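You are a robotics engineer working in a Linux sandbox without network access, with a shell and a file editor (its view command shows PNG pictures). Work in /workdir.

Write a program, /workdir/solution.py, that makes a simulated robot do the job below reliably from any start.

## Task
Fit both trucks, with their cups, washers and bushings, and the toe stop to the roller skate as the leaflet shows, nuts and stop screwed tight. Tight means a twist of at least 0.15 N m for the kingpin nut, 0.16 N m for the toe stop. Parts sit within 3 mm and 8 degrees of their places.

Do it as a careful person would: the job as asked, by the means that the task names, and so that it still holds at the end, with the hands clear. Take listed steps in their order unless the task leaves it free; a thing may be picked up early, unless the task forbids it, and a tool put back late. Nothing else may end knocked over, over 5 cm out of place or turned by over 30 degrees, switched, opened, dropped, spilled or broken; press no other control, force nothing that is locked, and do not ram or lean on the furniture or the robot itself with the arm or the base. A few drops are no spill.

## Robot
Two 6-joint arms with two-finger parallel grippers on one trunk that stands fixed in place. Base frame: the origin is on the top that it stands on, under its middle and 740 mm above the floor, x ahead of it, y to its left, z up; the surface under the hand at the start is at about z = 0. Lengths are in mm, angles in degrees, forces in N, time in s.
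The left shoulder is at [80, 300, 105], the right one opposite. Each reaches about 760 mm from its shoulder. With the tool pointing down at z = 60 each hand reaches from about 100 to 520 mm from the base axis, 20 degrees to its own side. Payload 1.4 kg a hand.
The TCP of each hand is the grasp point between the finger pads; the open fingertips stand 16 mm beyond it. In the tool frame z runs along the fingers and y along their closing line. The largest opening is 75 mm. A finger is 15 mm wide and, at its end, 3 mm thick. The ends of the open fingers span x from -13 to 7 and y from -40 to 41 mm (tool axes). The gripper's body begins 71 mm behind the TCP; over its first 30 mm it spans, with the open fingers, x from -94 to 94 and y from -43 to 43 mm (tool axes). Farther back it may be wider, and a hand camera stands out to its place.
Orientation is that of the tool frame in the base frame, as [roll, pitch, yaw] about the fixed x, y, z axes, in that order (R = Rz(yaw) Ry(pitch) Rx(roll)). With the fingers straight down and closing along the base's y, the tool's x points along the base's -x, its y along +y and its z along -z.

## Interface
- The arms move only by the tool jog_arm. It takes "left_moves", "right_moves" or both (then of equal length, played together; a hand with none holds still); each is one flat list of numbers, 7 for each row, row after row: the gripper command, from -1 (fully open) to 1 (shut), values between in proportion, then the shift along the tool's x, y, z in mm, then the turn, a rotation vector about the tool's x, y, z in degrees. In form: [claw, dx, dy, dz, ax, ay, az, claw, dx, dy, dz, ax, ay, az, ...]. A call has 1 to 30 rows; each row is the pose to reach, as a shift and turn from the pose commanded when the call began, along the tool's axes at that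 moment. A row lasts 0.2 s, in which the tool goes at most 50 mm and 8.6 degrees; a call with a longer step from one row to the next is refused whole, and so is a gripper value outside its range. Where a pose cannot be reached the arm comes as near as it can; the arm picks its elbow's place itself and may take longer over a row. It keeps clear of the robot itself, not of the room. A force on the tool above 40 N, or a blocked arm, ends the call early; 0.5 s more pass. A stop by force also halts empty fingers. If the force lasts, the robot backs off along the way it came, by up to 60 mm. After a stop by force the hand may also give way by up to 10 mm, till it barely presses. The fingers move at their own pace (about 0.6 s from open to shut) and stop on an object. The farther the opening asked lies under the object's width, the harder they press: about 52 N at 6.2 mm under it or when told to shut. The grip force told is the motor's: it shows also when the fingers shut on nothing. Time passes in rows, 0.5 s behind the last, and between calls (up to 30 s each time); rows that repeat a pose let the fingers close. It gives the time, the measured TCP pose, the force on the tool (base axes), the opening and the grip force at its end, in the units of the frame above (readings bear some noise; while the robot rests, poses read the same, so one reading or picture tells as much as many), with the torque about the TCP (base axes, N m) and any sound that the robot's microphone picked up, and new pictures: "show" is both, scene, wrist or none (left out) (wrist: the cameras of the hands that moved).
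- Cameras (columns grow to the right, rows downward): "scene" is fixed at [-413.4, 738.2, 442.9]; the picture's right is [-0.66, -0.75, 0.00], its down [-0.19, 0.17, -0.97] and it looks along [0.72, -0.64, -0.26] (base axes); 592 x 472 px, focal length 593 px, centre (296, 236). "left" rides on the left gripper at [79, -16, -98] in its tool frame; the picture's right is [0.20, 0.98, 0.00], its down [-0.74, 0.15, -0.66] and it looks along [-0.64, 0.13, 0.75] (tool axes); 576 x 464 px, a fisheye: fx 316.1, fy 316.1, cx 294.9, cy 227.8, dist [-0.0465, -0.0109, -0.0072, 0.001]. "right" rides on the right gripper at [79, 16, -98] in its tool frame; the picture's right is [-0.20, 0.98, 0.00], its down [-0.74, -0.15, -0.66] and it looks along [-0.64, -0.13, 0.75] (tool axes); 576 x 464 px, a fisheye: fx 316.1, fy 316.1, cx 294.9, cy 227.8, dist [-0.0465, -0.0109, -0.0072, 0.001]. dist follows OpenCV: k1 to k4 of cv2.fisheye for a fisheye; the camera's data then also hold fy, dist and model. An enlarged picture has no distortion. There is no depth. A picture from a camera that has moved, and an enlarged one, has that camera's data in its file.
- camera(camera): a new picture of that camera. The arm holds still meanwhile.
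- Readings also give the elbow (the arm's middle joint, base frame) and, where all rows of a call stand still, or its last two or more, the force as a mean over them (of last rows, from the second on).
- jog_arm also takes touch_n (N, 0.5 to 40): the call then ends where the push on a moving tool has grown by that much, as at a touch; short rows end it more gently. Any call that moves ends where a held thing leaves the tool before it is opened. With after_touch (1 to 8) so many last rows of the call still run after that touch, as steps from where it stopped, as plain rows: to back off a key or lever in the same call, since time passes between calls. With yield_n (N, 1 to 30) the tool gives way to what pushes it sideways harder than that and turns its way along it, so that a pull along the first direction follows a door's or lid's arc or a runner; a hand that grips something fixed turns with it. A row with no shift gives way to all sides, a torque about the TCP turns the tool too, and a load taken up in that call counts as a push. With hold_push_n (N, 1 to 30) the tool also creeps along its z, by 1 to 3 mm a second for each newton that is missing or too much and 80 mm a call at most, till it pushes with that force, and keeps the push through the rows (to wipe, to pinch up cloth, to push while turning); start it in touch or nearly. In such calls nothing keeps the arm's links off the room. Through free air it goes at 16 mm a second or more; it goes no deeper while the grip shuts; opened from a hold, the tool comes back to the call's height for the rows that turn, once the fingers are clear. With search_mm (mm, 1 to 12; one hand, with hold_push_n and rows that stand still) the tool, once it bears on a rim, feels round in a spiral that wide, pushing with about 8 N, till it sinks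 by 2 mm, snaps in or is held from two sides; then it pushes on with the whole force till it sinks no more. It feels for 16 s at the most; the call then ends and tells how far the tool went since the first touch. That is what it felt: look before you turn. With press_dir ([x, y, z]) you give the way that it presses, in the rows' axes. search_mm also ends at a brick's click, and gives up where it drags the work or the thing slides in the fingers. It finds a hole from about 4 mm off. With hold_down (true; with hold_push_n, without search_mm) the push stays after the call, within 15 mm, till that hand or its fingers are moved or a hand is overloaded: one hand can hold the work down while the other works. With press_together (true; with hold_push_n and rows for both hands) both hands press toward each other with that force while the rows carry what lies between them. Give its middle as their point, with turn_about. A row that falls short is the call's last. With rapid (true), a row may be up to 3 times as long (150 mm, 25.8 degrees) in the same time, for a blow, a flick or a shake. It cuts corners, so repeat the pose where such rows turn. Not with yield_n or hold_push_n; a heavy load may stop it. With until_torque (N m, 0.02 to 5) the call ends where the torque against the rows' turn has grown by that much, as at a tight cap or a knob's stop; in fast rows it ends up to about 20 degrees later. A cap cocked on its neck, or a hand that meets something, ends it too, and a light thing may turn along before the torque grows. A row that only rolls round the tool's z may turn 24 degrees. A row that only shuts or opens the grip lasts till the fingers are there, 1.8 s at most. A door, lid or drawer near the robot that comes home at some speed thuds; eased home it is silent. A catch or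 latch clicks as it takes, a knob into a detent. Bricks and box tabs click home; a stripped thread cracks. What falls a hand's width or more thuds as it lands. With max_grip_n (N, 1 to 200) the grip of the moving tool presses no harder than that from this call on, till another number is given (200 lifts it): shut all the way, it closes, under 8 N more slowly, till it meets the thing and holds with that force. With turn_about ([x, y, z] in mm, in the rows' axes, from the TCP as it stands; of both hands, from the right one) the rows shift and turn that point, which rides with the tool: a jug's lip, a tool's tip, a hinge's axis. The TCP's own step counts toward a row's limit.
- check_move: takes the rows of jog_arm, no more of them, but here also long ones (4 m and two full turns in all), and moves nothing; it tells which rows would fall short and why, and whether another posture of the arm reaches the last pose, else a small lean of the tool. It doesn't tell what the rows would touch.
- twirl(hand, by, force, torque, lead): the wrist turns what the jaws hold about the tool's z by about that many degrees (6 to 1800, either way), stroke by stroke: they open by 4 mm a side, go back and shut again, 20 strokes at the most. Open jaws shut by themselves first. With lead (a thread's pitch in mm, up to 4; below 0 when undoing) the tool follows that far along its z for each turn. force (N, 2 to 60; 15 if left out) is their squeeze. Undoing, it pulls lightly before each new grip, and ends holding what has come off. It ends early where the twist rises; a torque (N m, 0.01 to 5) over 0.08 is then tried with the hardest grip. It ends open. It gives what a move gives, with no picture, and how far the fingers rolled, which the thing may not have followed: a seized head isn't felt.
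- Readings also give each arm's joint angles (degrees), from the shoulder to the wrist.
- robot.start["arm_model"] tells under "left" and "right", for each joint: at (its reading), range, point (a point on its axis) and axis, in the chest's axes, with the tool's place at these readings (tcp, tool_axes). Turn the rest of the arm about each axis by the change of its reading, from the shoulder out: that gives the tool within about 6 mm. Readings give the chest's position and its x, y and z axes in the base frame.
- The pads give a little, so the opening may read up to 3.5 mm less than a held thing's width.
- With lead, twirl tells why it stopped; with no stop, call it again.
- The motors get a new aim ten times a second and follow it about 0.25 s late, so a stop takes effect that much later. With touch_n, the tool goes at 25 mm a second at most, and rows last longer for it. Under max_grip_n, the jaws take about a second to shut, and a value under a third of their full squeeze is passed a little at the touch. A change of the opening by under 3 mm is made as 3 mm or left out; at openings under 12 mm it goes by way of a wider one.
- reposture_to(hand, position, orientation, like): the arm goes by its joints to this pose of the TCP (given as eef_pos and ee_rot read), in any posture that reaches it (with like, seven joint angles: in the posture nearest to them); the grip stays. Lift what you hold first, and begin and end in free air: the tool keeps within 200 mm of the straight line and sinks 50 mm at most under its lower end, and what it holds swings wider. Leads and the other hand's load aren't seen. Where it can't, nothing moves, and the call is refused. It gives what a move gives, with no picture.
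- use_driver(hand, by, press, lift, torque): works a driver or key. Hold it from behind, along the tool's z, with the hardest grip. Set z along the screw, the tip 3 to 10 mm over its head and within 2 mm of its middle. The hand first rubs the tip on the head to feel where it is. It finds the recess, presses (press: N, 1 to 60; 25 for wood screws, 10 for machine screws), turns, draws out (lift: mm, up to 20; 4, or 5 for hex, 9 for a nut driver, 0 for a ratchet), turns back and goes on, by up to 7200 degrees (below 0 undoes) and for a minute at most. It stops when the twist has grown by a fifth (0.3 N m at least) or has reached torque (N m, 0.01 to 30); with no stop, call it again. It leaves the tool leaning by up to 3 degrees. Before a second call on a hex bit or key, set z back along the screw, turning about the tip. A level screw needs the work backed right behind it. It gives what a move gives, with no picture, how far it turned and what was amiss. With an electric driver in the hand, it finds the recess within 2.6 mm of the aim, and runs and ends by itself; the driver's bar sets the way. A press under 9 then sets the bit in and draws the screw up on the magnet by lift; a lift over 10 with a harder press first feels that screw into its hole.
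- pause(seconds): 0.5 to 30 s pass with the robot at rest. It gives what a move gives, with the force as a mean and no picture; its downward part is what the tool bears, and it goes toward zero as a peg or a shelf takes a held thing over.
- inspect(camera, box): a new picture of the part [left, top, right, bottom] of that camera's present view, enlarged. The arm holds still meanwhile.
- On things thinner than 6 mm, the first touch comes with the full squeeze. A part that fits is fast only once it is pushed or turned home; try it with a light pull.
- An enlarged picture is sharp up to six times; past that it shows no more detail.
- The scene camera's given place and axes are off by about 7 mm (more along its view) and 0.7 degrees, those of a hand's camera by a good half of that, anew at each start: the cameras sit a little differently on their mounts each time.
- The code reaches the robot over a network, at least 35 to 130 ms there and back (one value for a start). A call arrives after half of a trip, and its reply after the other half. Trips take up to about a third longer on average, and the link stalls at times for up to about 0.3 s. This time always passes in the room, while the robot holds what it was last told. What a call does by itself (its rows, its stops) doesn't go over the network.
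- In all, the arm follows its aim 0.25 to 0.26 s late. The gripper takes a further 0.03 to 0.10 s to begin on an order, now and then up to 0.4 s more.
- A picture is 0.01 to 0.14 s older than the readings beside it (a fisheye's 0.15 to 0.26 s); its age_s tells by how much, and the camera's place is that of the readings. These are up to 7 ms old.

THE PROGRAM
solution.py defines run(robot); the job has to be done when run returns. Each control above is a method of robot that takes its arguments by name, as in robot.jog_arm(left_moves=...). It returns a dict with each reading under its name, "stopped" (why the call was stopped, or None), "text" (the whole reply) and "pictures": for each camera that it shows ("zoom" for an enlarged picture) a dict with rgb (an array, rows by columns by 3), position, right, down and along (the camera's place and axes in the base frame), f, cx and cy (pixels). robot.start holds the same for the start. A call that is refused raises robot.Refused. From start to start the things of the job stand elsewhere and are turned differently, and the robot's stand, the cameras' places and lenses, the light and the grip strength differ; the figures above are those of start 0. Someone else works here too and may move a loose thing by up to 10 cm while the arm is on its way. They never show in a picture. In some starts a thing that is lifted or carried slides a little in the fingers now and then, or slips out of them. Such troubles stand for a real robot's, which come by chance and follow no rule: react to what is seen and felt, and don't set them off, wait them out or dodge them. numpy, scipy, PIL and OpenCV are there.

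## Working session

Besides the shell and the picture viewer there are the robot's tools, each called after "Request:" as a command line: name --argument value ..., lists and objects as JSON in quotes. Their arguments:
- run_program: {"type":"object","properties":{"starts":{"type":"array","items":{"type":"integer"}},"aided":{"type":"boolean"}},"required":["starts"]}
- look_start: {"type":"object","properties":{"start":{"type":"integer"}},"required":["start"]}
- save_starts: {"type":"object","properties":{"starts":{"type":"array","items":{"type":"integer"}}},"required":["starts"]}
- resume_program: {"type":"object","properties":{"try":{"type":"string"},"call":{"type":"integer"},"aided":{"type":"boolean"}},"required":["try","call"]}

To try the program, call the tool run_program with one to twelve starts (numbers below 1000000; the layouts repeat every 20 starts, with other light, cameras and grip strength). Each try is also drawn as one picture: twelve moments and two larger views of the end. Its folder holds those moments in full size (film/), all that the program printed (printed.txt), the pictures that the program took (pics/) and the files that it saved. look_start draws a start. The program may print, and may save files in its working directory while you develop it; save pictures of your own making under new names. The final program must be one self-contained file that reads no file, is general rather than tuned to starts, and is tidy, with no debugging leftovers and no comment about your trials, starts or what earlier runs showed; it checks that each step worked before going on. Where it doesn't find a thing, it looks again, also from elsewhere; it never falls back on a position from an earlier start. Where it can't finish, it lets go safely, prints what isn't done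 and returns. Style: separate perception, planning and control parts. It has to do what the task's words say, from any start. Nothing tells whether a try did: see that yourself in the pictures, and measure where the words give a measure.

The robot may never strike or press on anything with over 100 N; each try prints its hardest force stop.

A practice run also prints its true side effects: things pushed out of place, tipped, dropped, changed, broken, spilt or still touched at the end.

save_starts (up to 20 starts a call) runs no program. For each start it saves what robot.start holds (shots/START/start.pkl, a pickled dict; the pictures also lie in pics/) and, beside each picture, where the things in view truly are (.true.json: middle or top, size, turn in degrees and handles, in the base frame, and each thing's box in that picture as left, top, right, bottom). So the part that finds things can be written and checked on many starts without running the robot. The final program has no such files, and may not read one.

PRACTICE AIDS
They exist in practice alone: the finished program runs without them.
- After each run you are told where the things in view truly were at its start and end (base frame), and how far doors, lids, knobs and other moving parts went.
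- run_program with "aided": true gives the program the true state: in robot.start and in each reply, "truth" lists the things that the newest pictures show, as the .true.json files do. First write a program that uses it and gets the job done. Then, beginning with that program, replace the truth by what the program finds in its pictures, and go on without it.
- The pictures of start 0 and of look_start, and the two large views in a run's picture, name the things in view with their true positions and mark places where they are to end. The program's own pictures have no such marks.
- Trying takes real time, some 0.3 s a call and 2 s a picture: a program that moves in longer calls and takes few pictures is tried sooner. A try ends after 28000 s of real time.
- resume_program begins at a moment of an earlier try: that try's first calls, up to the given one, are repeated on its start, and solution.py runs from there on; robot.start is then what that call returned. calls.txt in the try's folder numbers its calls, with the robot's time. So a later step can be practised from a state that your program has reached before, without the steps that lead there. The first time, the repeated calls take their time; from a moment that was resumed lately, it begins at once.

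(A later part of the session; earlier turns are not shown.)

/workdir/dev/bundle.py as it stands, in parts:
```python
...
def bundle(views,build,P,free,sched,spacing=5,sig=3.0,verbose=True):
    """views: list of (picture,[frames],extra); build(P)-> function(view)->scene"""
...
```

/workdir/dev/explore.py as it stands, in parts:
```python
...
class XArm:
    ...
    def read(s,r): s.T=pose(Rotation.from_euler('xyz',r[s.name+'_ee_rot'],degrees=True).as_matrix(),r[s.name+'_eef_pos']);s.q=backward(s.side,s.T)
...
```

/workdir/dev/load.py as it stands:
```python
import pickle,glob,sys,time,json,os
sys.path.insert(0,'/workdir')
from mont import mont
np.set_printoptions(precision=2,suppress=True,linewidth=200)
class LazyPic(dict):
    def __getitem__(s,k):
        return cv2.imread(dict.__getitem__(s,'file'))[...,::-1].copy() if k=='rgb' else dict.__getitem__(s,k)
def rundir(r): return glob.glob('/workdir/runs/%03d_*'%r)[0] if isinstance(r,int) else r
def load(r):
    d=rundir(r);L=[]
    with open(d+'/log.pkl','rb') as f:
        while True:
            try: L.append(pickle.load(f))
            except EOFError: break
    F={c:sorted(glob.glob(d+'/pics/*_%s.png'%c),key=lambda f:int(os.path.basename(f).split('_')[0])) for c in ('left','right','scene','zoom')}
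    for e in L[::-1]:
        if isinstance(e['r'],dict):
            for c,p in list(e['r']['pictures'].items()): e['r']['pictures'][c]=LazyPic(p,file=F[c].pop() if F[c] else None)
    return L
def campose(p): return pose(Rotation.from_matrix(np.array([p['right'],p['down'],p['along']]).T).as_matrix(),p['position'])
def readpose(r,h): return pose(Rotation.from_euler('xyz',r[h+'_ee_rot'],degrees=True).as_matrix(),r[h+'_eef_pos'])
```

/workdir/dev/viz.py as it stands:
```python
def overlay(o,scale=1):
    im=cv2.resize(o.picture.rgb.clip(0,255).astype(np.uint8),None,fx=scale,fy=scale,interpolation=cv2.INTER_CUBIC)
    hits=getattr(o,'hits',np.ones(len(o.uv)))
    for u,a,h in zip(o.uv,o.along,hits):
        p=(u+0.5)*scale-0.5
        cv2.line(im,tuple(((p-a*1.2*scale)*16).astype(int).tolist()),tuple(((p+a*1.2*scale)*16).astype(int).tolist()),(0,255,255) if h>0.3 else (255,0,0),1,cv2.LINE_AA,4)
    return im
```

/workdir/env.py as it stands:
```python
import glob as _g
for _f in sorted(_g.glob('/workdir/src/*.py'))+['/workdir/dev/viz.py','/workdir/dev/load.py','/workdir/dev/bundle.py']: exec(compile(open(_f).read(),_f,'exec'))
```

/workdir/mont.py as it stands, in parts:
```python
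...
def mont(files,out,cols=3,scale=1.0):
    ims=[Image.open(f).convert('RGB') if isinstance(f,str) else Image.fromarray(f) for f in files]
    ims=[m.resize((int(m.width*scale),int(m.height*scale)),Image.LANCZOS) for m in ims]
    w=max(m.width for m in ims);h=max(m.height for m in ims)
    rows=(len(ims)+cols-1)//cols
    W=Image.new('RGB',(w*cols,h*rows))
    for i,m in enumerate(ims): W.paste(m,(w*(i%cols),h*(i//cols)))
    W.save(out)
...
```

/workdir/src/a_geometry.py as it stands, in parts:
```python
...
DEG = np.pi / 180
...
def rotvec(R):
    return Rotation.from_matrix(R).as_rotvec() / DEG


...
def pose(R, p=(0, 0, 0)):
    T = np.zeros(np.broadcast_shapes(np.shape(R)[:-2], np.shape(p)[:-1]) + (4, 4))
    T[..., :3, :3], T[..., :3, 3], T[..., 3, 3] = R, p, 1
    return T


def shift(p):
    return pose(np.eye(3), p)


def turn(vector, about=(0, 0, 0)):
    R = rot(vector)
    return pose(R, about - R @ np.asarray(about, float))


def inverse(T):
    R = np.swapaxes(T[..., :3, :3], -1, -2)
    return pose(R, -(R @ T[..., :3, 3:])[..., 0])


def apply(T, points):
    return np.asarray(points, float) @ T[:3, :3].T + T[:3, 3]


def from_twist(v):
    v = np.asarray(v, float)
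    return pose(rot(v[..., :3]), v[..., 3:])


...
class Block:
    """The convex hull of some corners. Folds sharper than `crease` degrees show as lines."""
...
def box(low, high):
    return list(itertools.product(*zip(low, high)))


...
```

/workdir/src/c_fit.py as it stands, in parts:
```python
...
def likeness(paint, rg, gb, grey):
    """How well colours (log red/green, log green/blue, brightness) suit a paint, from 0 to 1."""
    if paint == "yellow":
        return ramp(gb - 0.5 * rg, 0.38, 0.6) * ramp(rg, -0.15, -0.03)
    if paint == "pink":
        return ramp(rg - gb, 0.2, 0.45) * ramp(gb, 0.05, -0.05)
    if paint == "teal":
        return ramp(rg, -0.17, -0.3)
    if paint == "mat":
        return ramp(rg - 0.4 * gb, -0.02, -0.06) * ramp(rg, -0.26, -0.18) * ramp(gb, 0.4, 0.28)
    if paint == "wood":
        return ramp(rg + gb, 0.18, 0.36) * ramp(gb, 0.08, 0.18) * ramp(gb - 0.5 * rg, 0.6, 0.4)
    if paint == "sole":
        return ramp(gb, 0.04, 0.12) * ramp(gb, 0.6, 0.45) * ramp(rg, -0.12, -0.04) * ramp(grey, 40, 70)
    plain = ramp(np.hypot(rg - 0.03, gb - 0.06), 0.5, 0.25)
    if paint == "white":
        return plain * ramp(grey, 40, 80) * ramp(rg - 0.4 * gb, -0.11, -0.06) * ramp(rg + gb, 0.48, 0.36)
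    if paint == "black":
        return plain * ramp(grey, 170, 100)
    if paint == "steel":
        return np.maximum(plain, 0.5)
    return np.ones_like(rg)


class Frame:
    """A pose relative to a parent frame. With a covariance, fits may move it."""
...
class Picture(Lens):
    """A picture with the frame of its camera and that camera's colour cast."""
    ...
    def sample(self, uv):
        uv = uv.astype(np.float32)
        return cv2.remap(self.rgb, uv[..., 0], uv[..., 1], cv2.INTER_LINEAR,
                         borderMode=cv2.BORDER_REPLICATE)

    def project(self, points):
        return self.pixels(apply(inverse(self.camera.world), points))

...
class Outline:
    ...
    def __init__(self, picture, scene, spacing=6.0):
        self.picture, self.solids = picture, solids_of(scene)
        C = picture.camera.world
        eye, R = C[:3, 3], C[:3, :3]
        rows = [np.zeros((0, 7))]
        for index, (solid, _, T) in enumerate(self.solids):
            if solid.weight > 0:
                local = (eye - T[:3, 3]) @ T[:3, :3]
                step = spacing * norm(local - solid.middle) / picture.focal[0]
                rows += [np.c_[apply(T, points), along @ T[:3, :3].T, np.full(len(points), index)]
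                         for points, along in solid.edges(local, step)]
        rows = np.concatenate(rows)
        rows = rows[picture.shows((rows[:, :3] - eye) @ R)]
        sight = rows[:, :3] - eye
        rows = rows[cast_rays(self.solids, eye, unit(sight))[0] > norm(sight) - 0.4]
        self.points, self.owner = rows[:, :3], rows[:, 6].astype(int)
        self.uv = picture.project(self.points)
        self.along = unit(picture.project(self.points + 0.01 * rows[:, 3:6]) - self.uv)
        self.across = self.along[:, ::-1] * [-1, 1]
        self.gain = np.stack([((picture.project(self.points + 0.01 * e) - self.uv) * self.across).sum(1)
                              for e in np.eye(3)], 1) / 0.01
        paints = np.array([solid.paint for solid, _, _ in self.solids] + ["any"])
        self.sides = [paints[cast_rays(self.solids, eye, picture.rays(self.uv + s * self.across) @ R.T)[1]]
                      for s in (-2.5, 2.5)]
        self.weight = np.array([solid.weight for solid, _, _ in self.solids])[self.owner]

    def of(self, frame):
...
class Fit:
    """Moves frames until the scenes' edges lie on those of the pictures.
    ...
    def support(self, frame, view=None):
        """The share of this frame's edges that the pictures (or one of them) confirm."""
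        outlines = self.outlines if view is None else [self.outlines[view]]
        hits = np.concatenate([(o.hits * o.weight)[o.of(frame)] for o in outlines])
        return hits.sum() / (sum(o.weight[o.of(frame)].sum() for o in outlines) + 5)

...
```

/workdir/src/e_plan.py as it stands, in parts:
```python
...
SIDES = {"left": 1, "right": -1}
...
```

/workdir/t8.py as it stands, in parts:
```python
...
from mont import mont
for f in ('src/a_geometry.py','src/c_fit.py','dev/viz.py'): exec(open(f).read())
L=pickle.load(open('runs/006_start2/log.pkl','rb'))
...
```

View /workdir/pics/m.png

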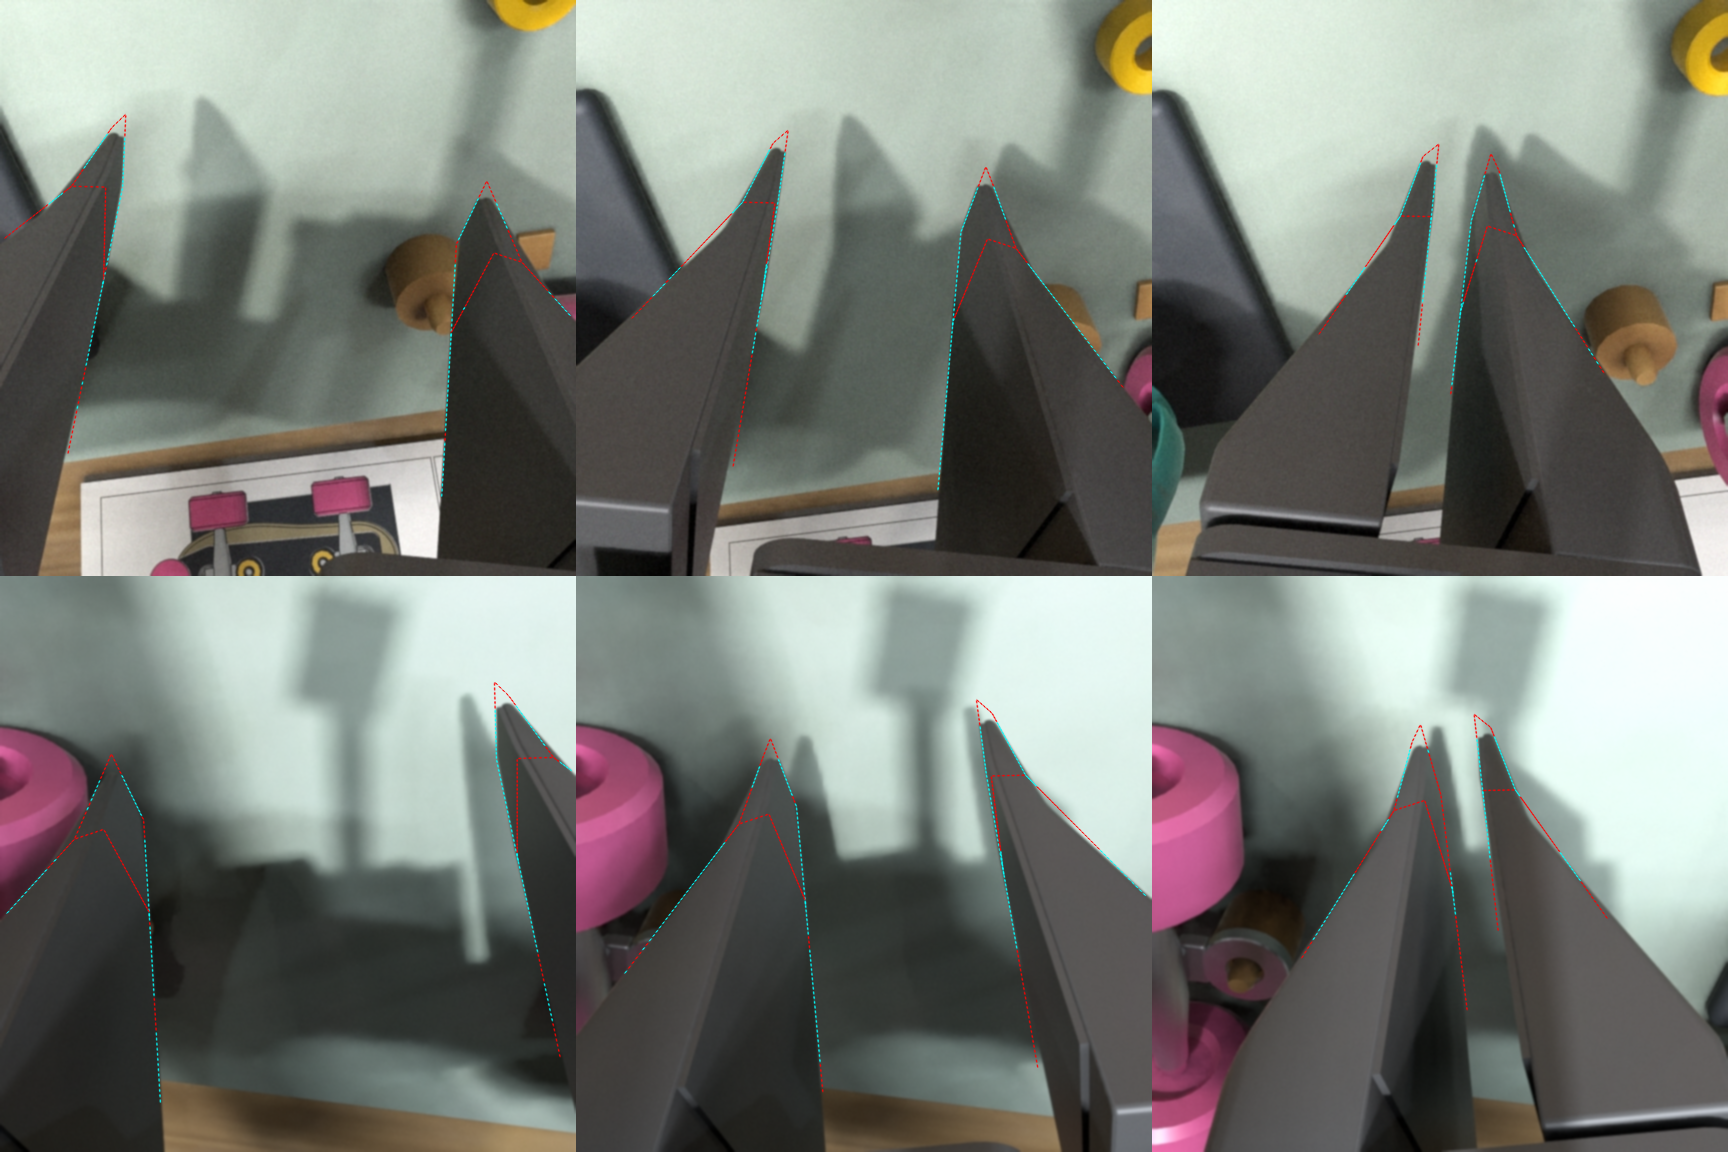

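```bash
cd /workdir && cat >> dev/viz.py <<'E'
def rectify(pic,T,xr,yr,ppm=8,grid=5,gamma=1):
    xs=np.arange(xr[0],xr[1],1/ppm);ys=np.arange(yr[1],yr[0],-1/ppm);G=np.stack(np.broadcast_arrays(xs[None],ys[:,None],0.),-1)
    im=((pic.sample(pic.project(apply(T,G))).clip(0,255)/255)**gamma*255).astype(np.uint8);o=im.copy()
    for x in range(-(-xr[0]//grid)*grid,xr[1],grid):
        u=int((x-xr[0])*ppm);cv2.line(o,(u,0),(u,9999),(255,0,0) if x==0 else (0,90,255),1)
        if x%(2*grid)==0: cv2.putText(im,str(x),(u+2,12),0,.4,(255,0,0),1);cv2.putText(o,str(x),(u+2,12),0,.4,(255,0,0),1)
    for y in range(-(-yr[0]//grid)*grid,yr[1],grid):
        v=int((yr[1]-y)*ppm);cv2.line(o,(0,v),(9999,v),(255,0,0) if y==0 else (0,90,255),1)
        if y%(2*grid)==0: cv2.putText(im,str(y),(2,v-2),0,.4,(255,0,0),1);cv2.putText(o,str(y),(2,v-2),0,.4,(255,0,0),1)
    return (im*.65+o*.35).astype(np.uint8)
E
cat > t16.py <<'E'
exec(open('env.py').read())
L=load(7);ims=[]
for e in L:
    if e['name']=='jog_arm': last=e['r']
    if e['n'] in (210,226,225):
        p=e['r']['pictures']['zoom'];TR=readpose(last,'right')
        C=TR@from_twist([1.5,1.5,.4,3,-4.5,5])@inverse(TR)@campose(p);T=readpose(last,'left')@from_twist([-1.6,0,2.1,7,0,-1])
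        c=apply(inverse(T),C[:3,3]);print(c)
        ims.append(rectify(Picture(p,Frame(C)),T@shift([0,10*np.sign(c[1]),0])@turn([90,0,0]),(-100,30),(-90,35),4.6,gamma=.6))
mont(ims,'pics/m.png',3,1)
E
python3 t16.py
```

```text
[ -25.59 -226.99  -26.64]
[   7.41 -223.94  -44.84]
[   7.41 -223.94  -44.84]
```

View /workdir/pics/m.png

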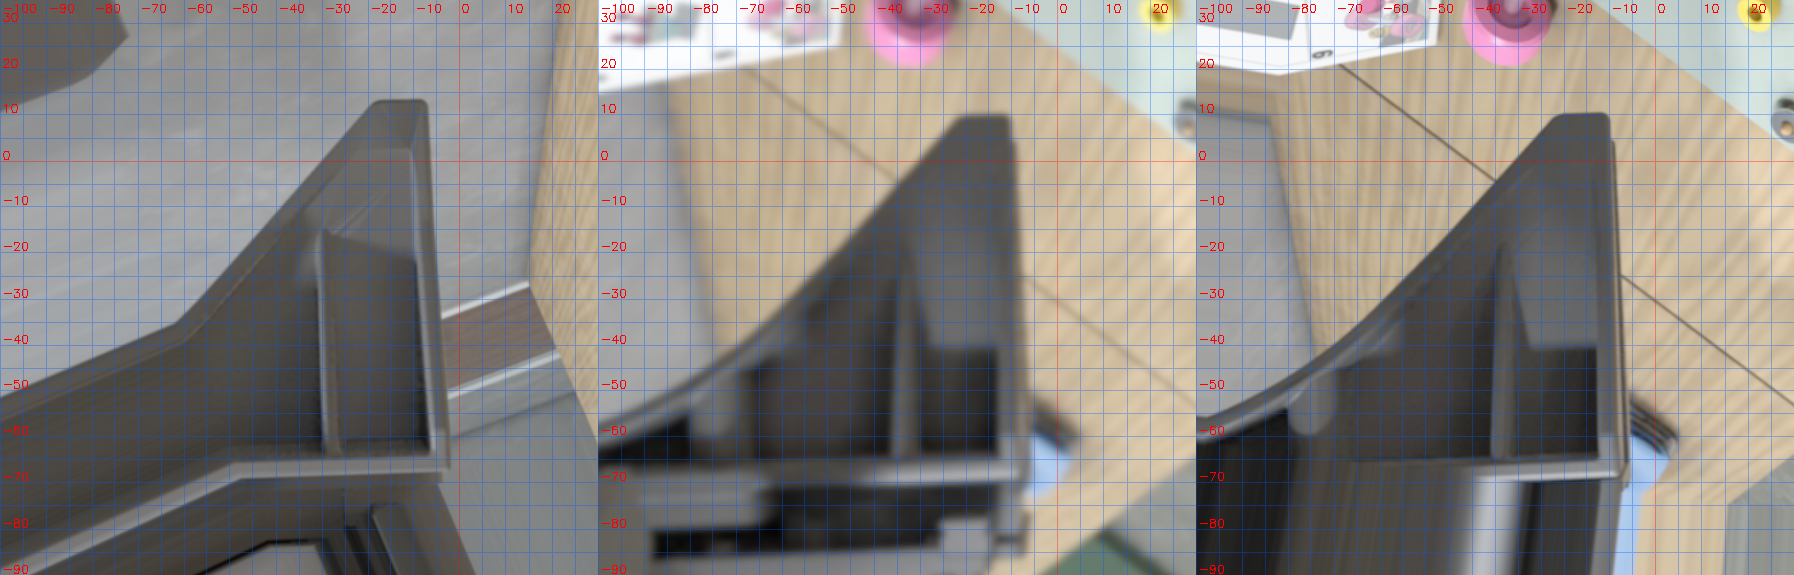

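```bash
cd /workdir && python3 - <<'E'
s=open('src/c_fit.py').read()
s=s.replace('''        self.weight = np.array([solid.weight for solid, _, _ in self.solids])[self.owner]
''','''        seam = (self.sides[0] == "finger") & (self.sides[1] == "finger")
        self.weight = np.array([solid.weight for solid, _, _ in self.solids])[self.owner] * ~seam
''').replace('if paint == "black":','if paint in ("black", "finger"):')
open('src/c_fit.py','w').write(s)
s=open('dev/viz.py').read()
s=s.replace("for u,a,h in zip(o.uv,o.along,hits):","for u,a,h,w in zip(o.uv,o.along,hits,o.weight):\n        if w==0: continue")
open('dev/viz.py','w').write(s)
E
cat > t15.py <<'E'
exec(open('env.py').read())
L=load(7)
ST=[pickle.load(open('shots/%d/start.pkl'%s,'rb')) for s in range(20)]
M={}
for h in SIDES:
    A=np.array([inverse(readpose(st,h))@campose(st['pictures'][h]) for st in ST]);M[h]=pose(Rotation.from_matrix(A[:,:3,:3]).mean().as_matrix(),A[:,:3,3].mean(0))
P=dict(zt=16,xa=6.3,xb=-5.7,t0=2.7,xf=7.5,zk=-4,tk=6.5,xd=-47,tb=27,y0=0,xo=0,zb=-58,c=1.,c2=1.)
def finger(g,gap,w=1):
    S=[]
    fx=lambda z:g.xa+(g.xf-g.xa)*(g.zt-z)/(g.zt+58)
    bx=lambda z:g.xb+(g.xd-g.xb)*(g.zt-z)/(g.zt+30)
    for s in (-1,1):
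        at=shift([0,s*(gap/2+g.y0),0]);m=np.array([1,s,1]);zc=g.zt-g.c;tc=g.t0+(g.tk-g.t0)*g.c/(g.zt-g.zk)
        S.append(Block('finger',m*[(g.xa-g.c,0,g.zt),(g.xa,0,zc),(g.xb,0,g.zt),(g.xa-g.c-g.c2,g.t0,g.zt),(g.xa-g.c2,tc,zc),(g.xb,g.t0,g.zt),(fx(g.zk),0,g.zk),(fx(g.zk),g.tk,g.zk),(bx(g.zk),g.tk*.7,g.zk),(bx(g.zk),0,g.zk)],crease=179,at=at))
        S.append(Block('finger',m*[(fx(g.zk+1),0,g.zk+1),(fx(g.zk),g.tk,g.zk),(bx(g.zk),g.tk*.7,g.zk),(bx(g.zk+1),0,g.zk+1),(fx(g.zb),0,g.zb),(fx(g.zb)+g.xo,g.tb,g.zb),(bx(g.zb),0,g.zb),(bx(g.zb),g.tb*.6,g.zb)],crease=179,at=at))
        S.append(Block('finger',m*box((-90,-.5,-75),(10,45,-50)),weight=0,at=at))
    return S+[Block('finger',box((-94,-50,-110),(12,50,-66)),weight=0)]
def build(P):
    g=type('g',(),P);C={}
    def mk(v):
        if v[2][0] not in C: C[v[2][0]]=finger(g,v[2][0])
        return [(C[v[2][0]],v[2][1])]
    return mk
views=[];I=Frame(np.eye(4));cam={h:Frame(M[h],[.35]*3+[3]*3) for h in SIDES}
for e in L:
    if e['name']=='jog_arm': last=e['r']
    if e['tag']=='fingers' and e['name']=='inspect':
        h=e['kw']['camera'];p=e['r']['pictures']['zoom']
        views.append((Picture(p,cam[h]),[cam[h]],(round(last[h+'_finger_gap']/5)*5,I,h)))
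if __name__=='__main__':
  print(M);mk=build(P)
  for h in SIDES: Fit([(v[0],mk(v)) for v in views if v[2][2]==h],[cam[h]],(50,20,8),30,3)
  for it in range(3):
    O=bundle(views,build,P,['t0','zk','tk','tb','y0','xo','c','c2']+(['xb','xd','xf'] if it else []),[(12,[4,3,2,2]),(6,[2,1.5,1,.8])],sig=.7,spacing=2.5)
    for h in SIDES: print(M[h][:3,3],cam[h].T[:3,3],rotvec(cam[h].T[:3,:3]@M[h][:3,:3].T))
  mont([overlay(o) for o in O],'pics/m.png',3,1);mk=build(P);R=[]
  for st in ST:
    for h in SIDES:
        c=Frame(M[h],[.35]*3+[3]*3);f=Fit([(Picture(st['pictures'][h],c),mk(views[0]))],[c],(20,8,4),30,2);R.append(np.r_[rotvec(c.T[:3,:3]@M[h][:3,:3].T),c.T[:3,3]-M[h][:3,3],f.support(I)])
  R=np.array(R);print(R[:10],R[::2].mean(0),R[1::2].mean(0),R.std(0))
E
time python3 t15.py
```

```text
{'left': array([[  0.2 ,  -0.74,  -0.64,  78.15],
       [  0.98,   0.15,   0.13, -16.99],
       [  0.  ,  -0.66,   0.75, -97.1 ],
       [  0.  ,   0.  ,   0.  ,   1.  ]]), 'right': array([[ -0.2 ,  -0.74,  -0.64,  78.69],
       [  0.98,  -0.15,  -0.13,  15.05],
       [  0.  ,  -0.66,   0.75, -98.21],
       [  0.  ,   0.  ,   0.  ,   1.  ]])}
t0=2.84(0.06) zk=-8.96(0.18) tk=6.68(0.05) tb=27.11(0.17) y0=0.46(0.02) xo=-2.21(0.24) c=-0.33(0.16) c2=-0.99(0.13) | support 0.368
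[ 78.15 -16.99 -97.1 ] [  76.36  -17.69 -103.47] [-0.72  2.96  0.44]
[ 78.69  15.05 -98.21] [ 74.81  13.96 -95.55] [ 0.3   1.74 -0.79]
t0=2.56(0.05) zk=-11.55(0.18) tk=7.25(0.05) tb=26.41(0.14) y0=0.51(0.02) xo=-1.57(0.28) c=-0.79(0.20) c2=-0.04(0.17) xb=-6.90(0.17) xd=-41.05(0.28) xf=8.77(0.41) | support 0.474
[ 78.15 -16.99 -97.1 ] [  80.55  -16.67 -101.07] [0.05 0.71 0.13]
[ 78.69  15.05 -98.21] [ 76.37  14.95 -94.93] [0.09 0.72 0.06]
t0=2.49(0.05) zk=-12.20(0.13) tk=7.19(0.05) tb=25.65(0.07) y0=0.62(0.02) xo=-1.45(0.26) c=-0.80(0.18) c2=-0.20(0.17) xb=-7.35(0.17) xd=-38.84(0.26) xf=10.42(0.40) | support 0.474
[ 78.15 -16.99 -97.1 ] [  82.05  -16.57 -100.81] [0.14 0.17 0.11]
[ 78.69  15.05 -98.21] [ 77.74  15.13 -94.77] [-0.02  0.18  0.29]
[[ 0.27 -0.57 -0.45  5.35  1.32 -2.13  0.77]
 [ 0.06 -0.11  0.44 -0.19  0.5   3.1   0.83]
 [ 0.08 -0.48 -0.11 -0.64 -1.19 -3.74  0.76]
 [-0.06  0.08  0.42  8.73  1.53 -6.35  0.87]
 [-0.12 -0.13 -0.2   4.28 -0.23 -3.02  0.84]
 [-0.28 -0.05  0.97  9.06  5.59  4.12  0.81]
 [ 0.02  0.01 -0.77 -0.27 -0.08  4.76  0.84]
 [-0.07 -0.09  0.18 -3.98 -4.14  4.88  0.88]
 [-0.08 -0.06 -0.51  0.13 -1.58  5.99  0.79]
 [ 0.06 -0.63  0.48 -1.05  1.34 -3.05  0.83]] [-0.05 -0.29 -0.43  1.68 -0.05  0.1   0.79] [ 0.03 -0.15  0.52  2.42  2.35  1.04  0.83] [0.18 0.22 0.51 3.51 2.66 3.5  0.04]
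real	0m5.961s
user	0m6.026s
sys	0m0.112s
```

View /workdir/pics/m.png

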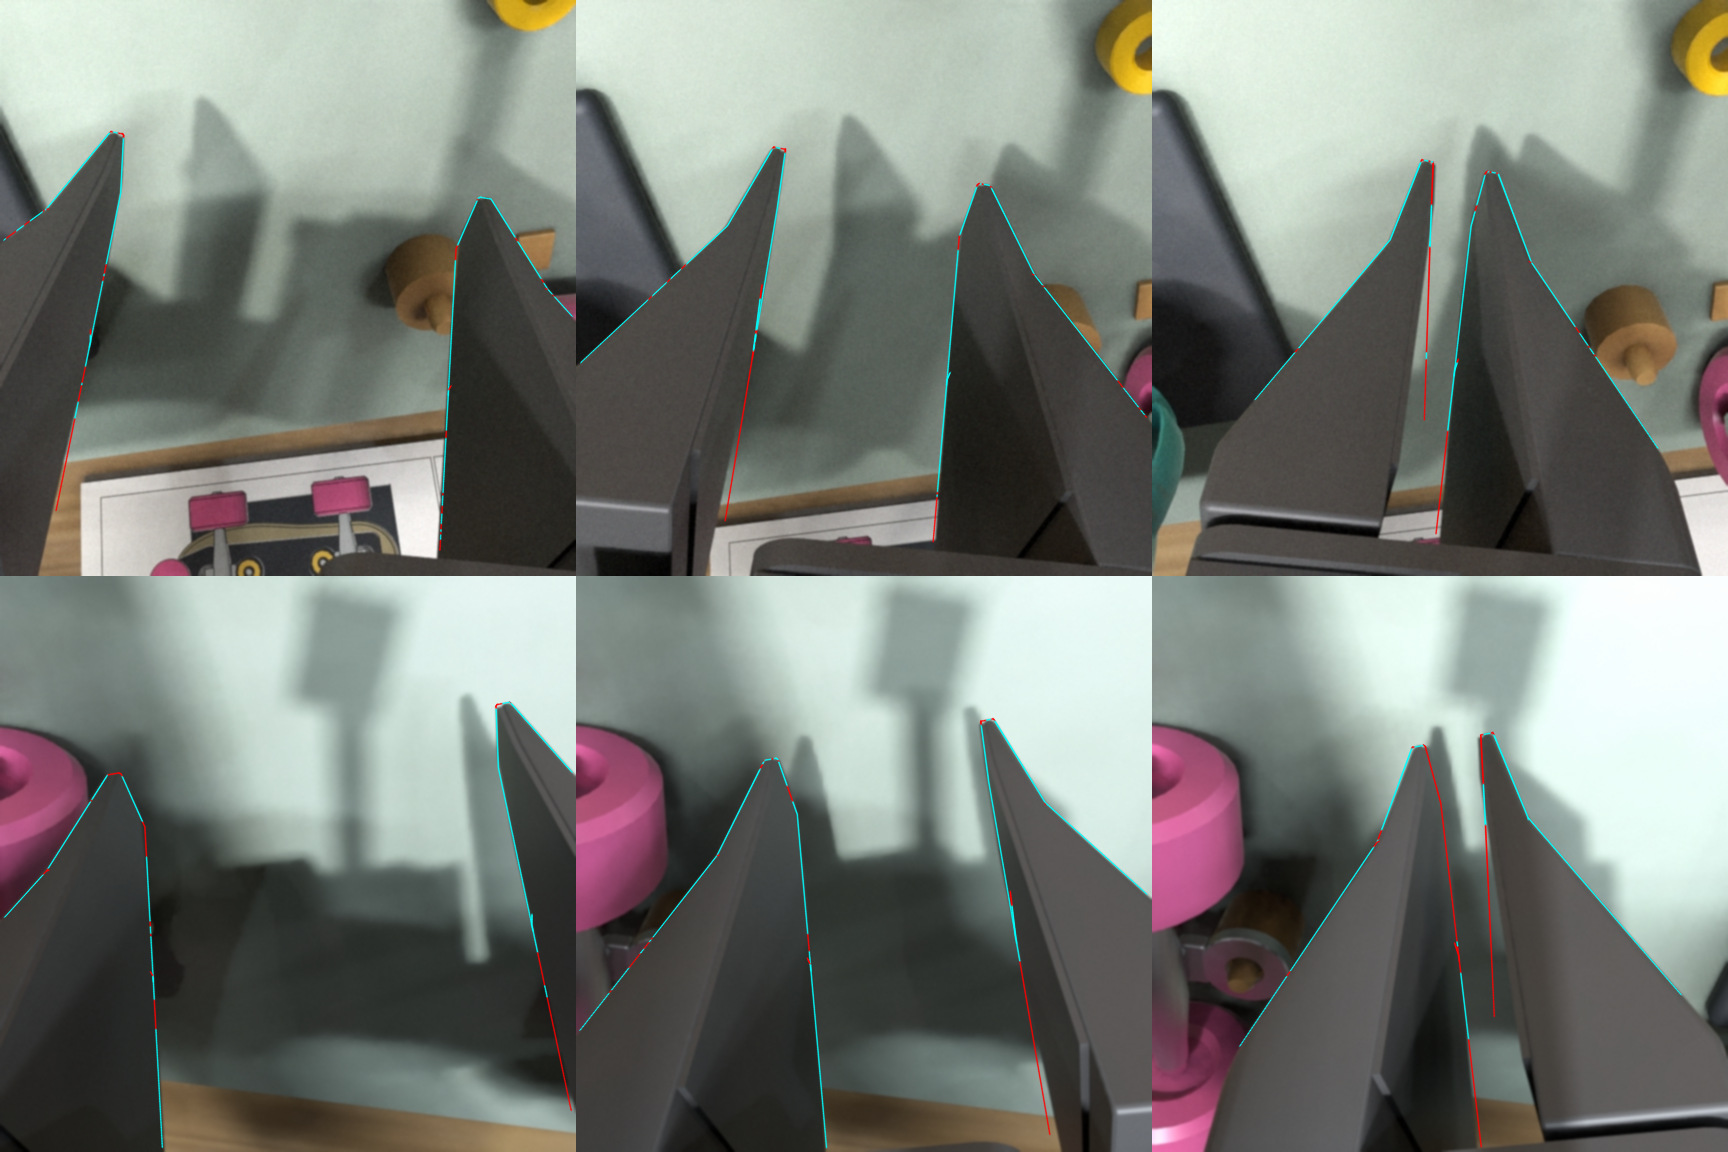

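```bash
cd /workdir && cat > t17.py <<'E'
__name__='x'
exec(open('t15.py').read())
P=dict(zt=16,xa=6,xb=-5.7,t0=2.5,xf=7.5,zk=-12,tk=7.2,xd=-47,tb=26,y0=0,zb=-58,ky=2.5,kx=0,c=.8)
def finger(g,gap,w=1):
    S=[]
    fx=lambda z:g.xa+(g.xf-g.xa)*(g.zt-z)/(g.zt+58)
    bx=lambda z:g.xb+(g.xd-g.xb)*(g.zt-z)/(g.zt+30)
    inner=lambda x,z:(x,g.ky*DEG*(g.zt-z)-g.kx*DEG*x,z)
    for s in (-1,1):
        at=shift([0,s*(gap/2+g.y0),0]);m=np.array([1,s,1])
        S.append(Block('finger',m*[inner(g.xa,g.zt),inner(g.xb,g.zt),(g.xa,g.t0,g.zt),(g.xb,g.t0,g.zt),inner(fx(g.zk),g.zk),(fx(g.zk),g.tk,g.zk),(bx(g.zk),g.tk*.7,g.zk),inner(bx(g.zk),g.zk)],crease=179,at=at))
        S.append(Block('finger',m*[inner(fx(g.zk+1),g.zk+1),(fx(g.zk),g.tk,g.zk),(bx(g.zk),g.tk*.7,g.zk),inner(bx(g.zk+1),g.zk+1),inner(fx(g.zb),g.zb),(fx(g.zb),g.tb,g.zb),inner(bx(g.zb),g.zb),(bx(g.zb),g.tb*.6,g.zb)],crease=179,at=at))
        S.append(Block('finger',m*box((-90,2,-75),(10,45,-50)),weight=0,at=at))
    return S+[Block('finger',box((-94,-50,-110),(12,50,-66)),weight=0)]
mk=build(P)
for h in SIDES: Fit([(v[0],mk(v)) for v in views if v[2][2]==h],[cam[h]],(50,20,8),30,3)
for it in range(2):
    O=bundle(views,build,P,['t0','zk','tk','tb','y0','ky','kx']+(['xb'] if it else []),[(12,[4,3,2,2]),(6,[2,1.5,1,.8])],sig=.7,spacing=4)
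mk=build(P)
for st in ST:
    for h in SIDES:
        c=Frame(M[h],[.25]*3+[3]*3);v=(Picture(st['pictures'][h],c),[c],(75,I,h));Fit([(v[0],mk(v))],[c],(20,8,4),30,2);views.append(v)
for it in range(3):
    O=bundle(views,build,P,['t0','zk','tk','tb','y0','ky','kx','xb','xa','xf','xd','zt'],[(6,[2,1.5,1,.8])],sig=1,spacing=4)
    for h in SIDES: print(M[h][:3,3],cam[h].T[:3,3],rotvec(cam[h].T[:3,:3]@M[h][:3,:3].T))
    R=np.array([np.r_[rotvec(v[1][0].T[:3,:3]@M[v[2][2]][:3,:3].T),v[1][0].T[:3,3]-M[v[2][2]][:3,3]] for v in views[6:]]);print(R[::2].mean(0),R[1::2].mean(0),R.std(0))
mont([overlay(o) for o in O[:6]],'pics/m.png',3,1)
E
time python3 t17.py
```

```text
t0=3.38(0.04) zk=-10.71(0.16) tk=8.00(0.06) tb=27.50(0.14) y0=-0.28(0.03) ky=2.90(0.04) kx=0.08(0.03) | support 0.556
t0=3.33(0.05) zk=-10.38(0.16) tk=7.91(0.05) tb=27.62(0.13) y0=-0.23(0.03) ky=2.85(0.05) kx=0.09(0.03) xb=-6.81(0.17) | support 0.562
t0=3.16(0.04) zk=-10.78(0.37) tk=7.73(0.05) tb=27.62(0.20) y0=-0.19(0.03) ky=2.86(0.05) kx=-0.01(0.04) xb=-6.65(0.36) xa=6.15(0.35) xf=5.80(0.36) xd=-46.39(0.46) zt=14.81(0.38) | support 0.667
[ 78.15 -16.99 -97.1 ] [ 80.31 -16.96 -99.86] [-0.09  0.02  0.06]
[ 78.69  15.05 -98.21] [ 76.11  15.45 -93.85] [0.26 0.   0.26]
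[-0.06 -0.06  0.02 -0.24  0.77 -0.02] [ 0.01  0.03 -0.04  0.66  1.27  0.9 ] [0.16 0.13 0.13 3.6  2.34 3.45]
t0=3.18(0.04) zk=-10.59(0.37) tk=7.61(0.05) tb=27.62(0.20) y0=-0.20(0.03) ky=2.88(0.05) kx=-0.08(0.05) xb=-6.68(0.36) xa=5.98(0.35) xf=5.49(0.36) xd=-46.05(0.46) zt=14.44(0.38) | support 0.670
[ 78.15 -16.99 -97.1 ] [  80.22  -17.11 -100.05] [-0.14 -0.04  0.03]
[ 78.69  15.05 -98.21] [ 76.01  15.59 -94.04] [ 0.31 -0.07  0.29]
[-0.09 -0.07  0.02 -0.41  0.71 -0.39] [ 0.05  0.01 -0.04  0.51  1.33  0.55] [0.16 0.13 0.13 3.6  2.35 3.45]
t0=3.21(0.04) zk=-10.31(0.37) tk=7.53(0.05) tb=27.67(0.20) y0=-0.21(0.03) ky=2.92(0.05) kx=-0.12(0.05) xb=-6.64(0.36) xa=5.94(0.35) xf=5.34(0.36) xd=-45.91(0.46) zt=14.28(0.38) | support 0.669
[ 78.15 -16.99 -97.1 ] [  80.23  -17.19 -100.05] [-0.17 -0.09  0.01]
[ 78.69  15.05 -98.21] [ 76.03  15.66 -94.05] [ 0.34 -0.12  0.31]
[-0.1  -0.08  0.02 -0.45  0.7  -0.51] [ 0.07 -0.   -0.04  0.48  1.36  0.44] [0.17 0.12 0.12 3.6  2.36 3.45]
real	0m10.149s
user	0m10.338s
sys	0m0.296s
```

View /workdir/pics/m.png

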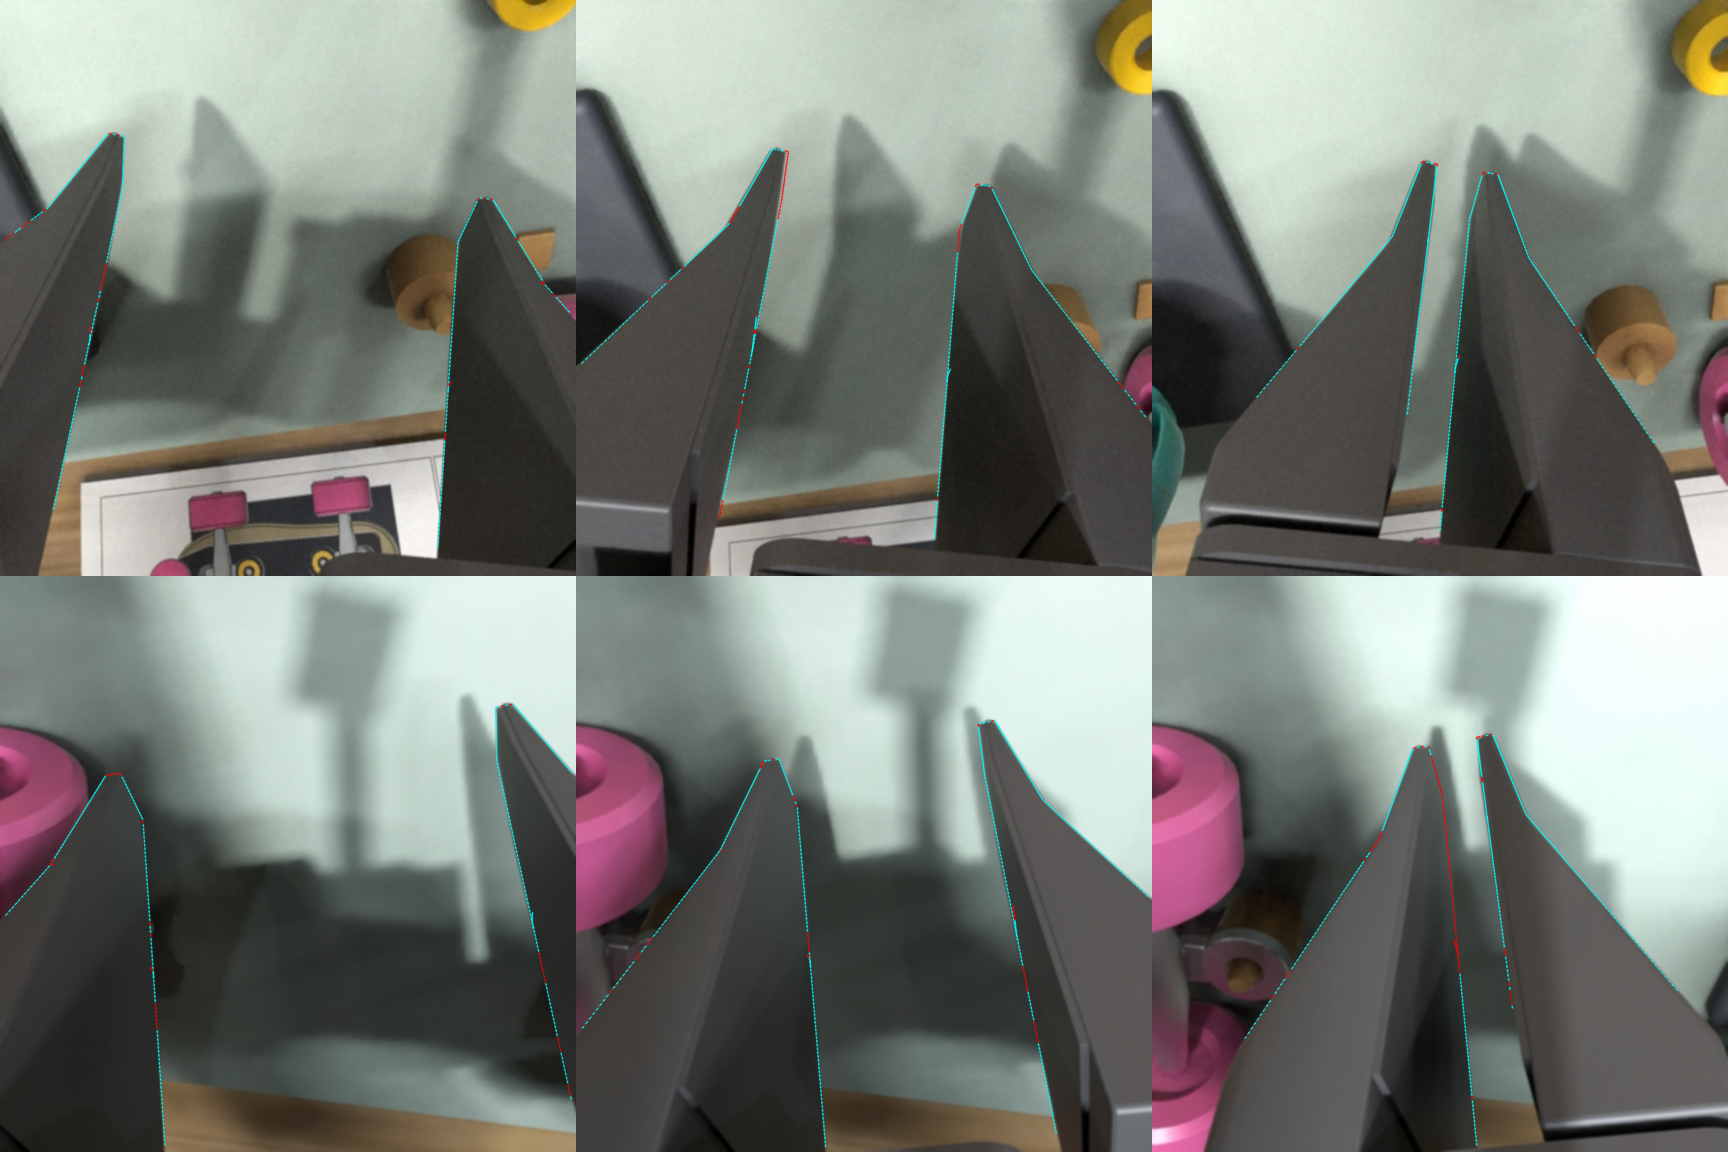

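```bash
cd /workdir && cat > t12.py <<'E'
exec(open('env.py').read())
L=load(7)
N=[e['n'] for e in L if e['name']=='inspect' and e['tag'] in('nut','nut2','cup','truck','stop')];print([(n,L[n]['tag']) for n in N])
im=[L[n]['r']['pictures']['zoom']['rgb'][::-1,::-1] for n in N]
mont(im,'pics/m.png',5,0.62)
E
python3 t12.py
```

```text
[(36, 'nut'), (39, 'nut'), (42, 'nut'), (45, 'nut'), (48, 'nut2'), (51, 'nut2'), (54, 'cup'), (57, 'cup'), (60, 'cup'), (64, 'truck'), (67, 'truck'), (70, 'truck'), (107, 'stop'), (110, 'stop'), (113, 'stop'), (116, 'cup'), (119, 'cup'), (122, 'cup'), (126, 'cup')]
```

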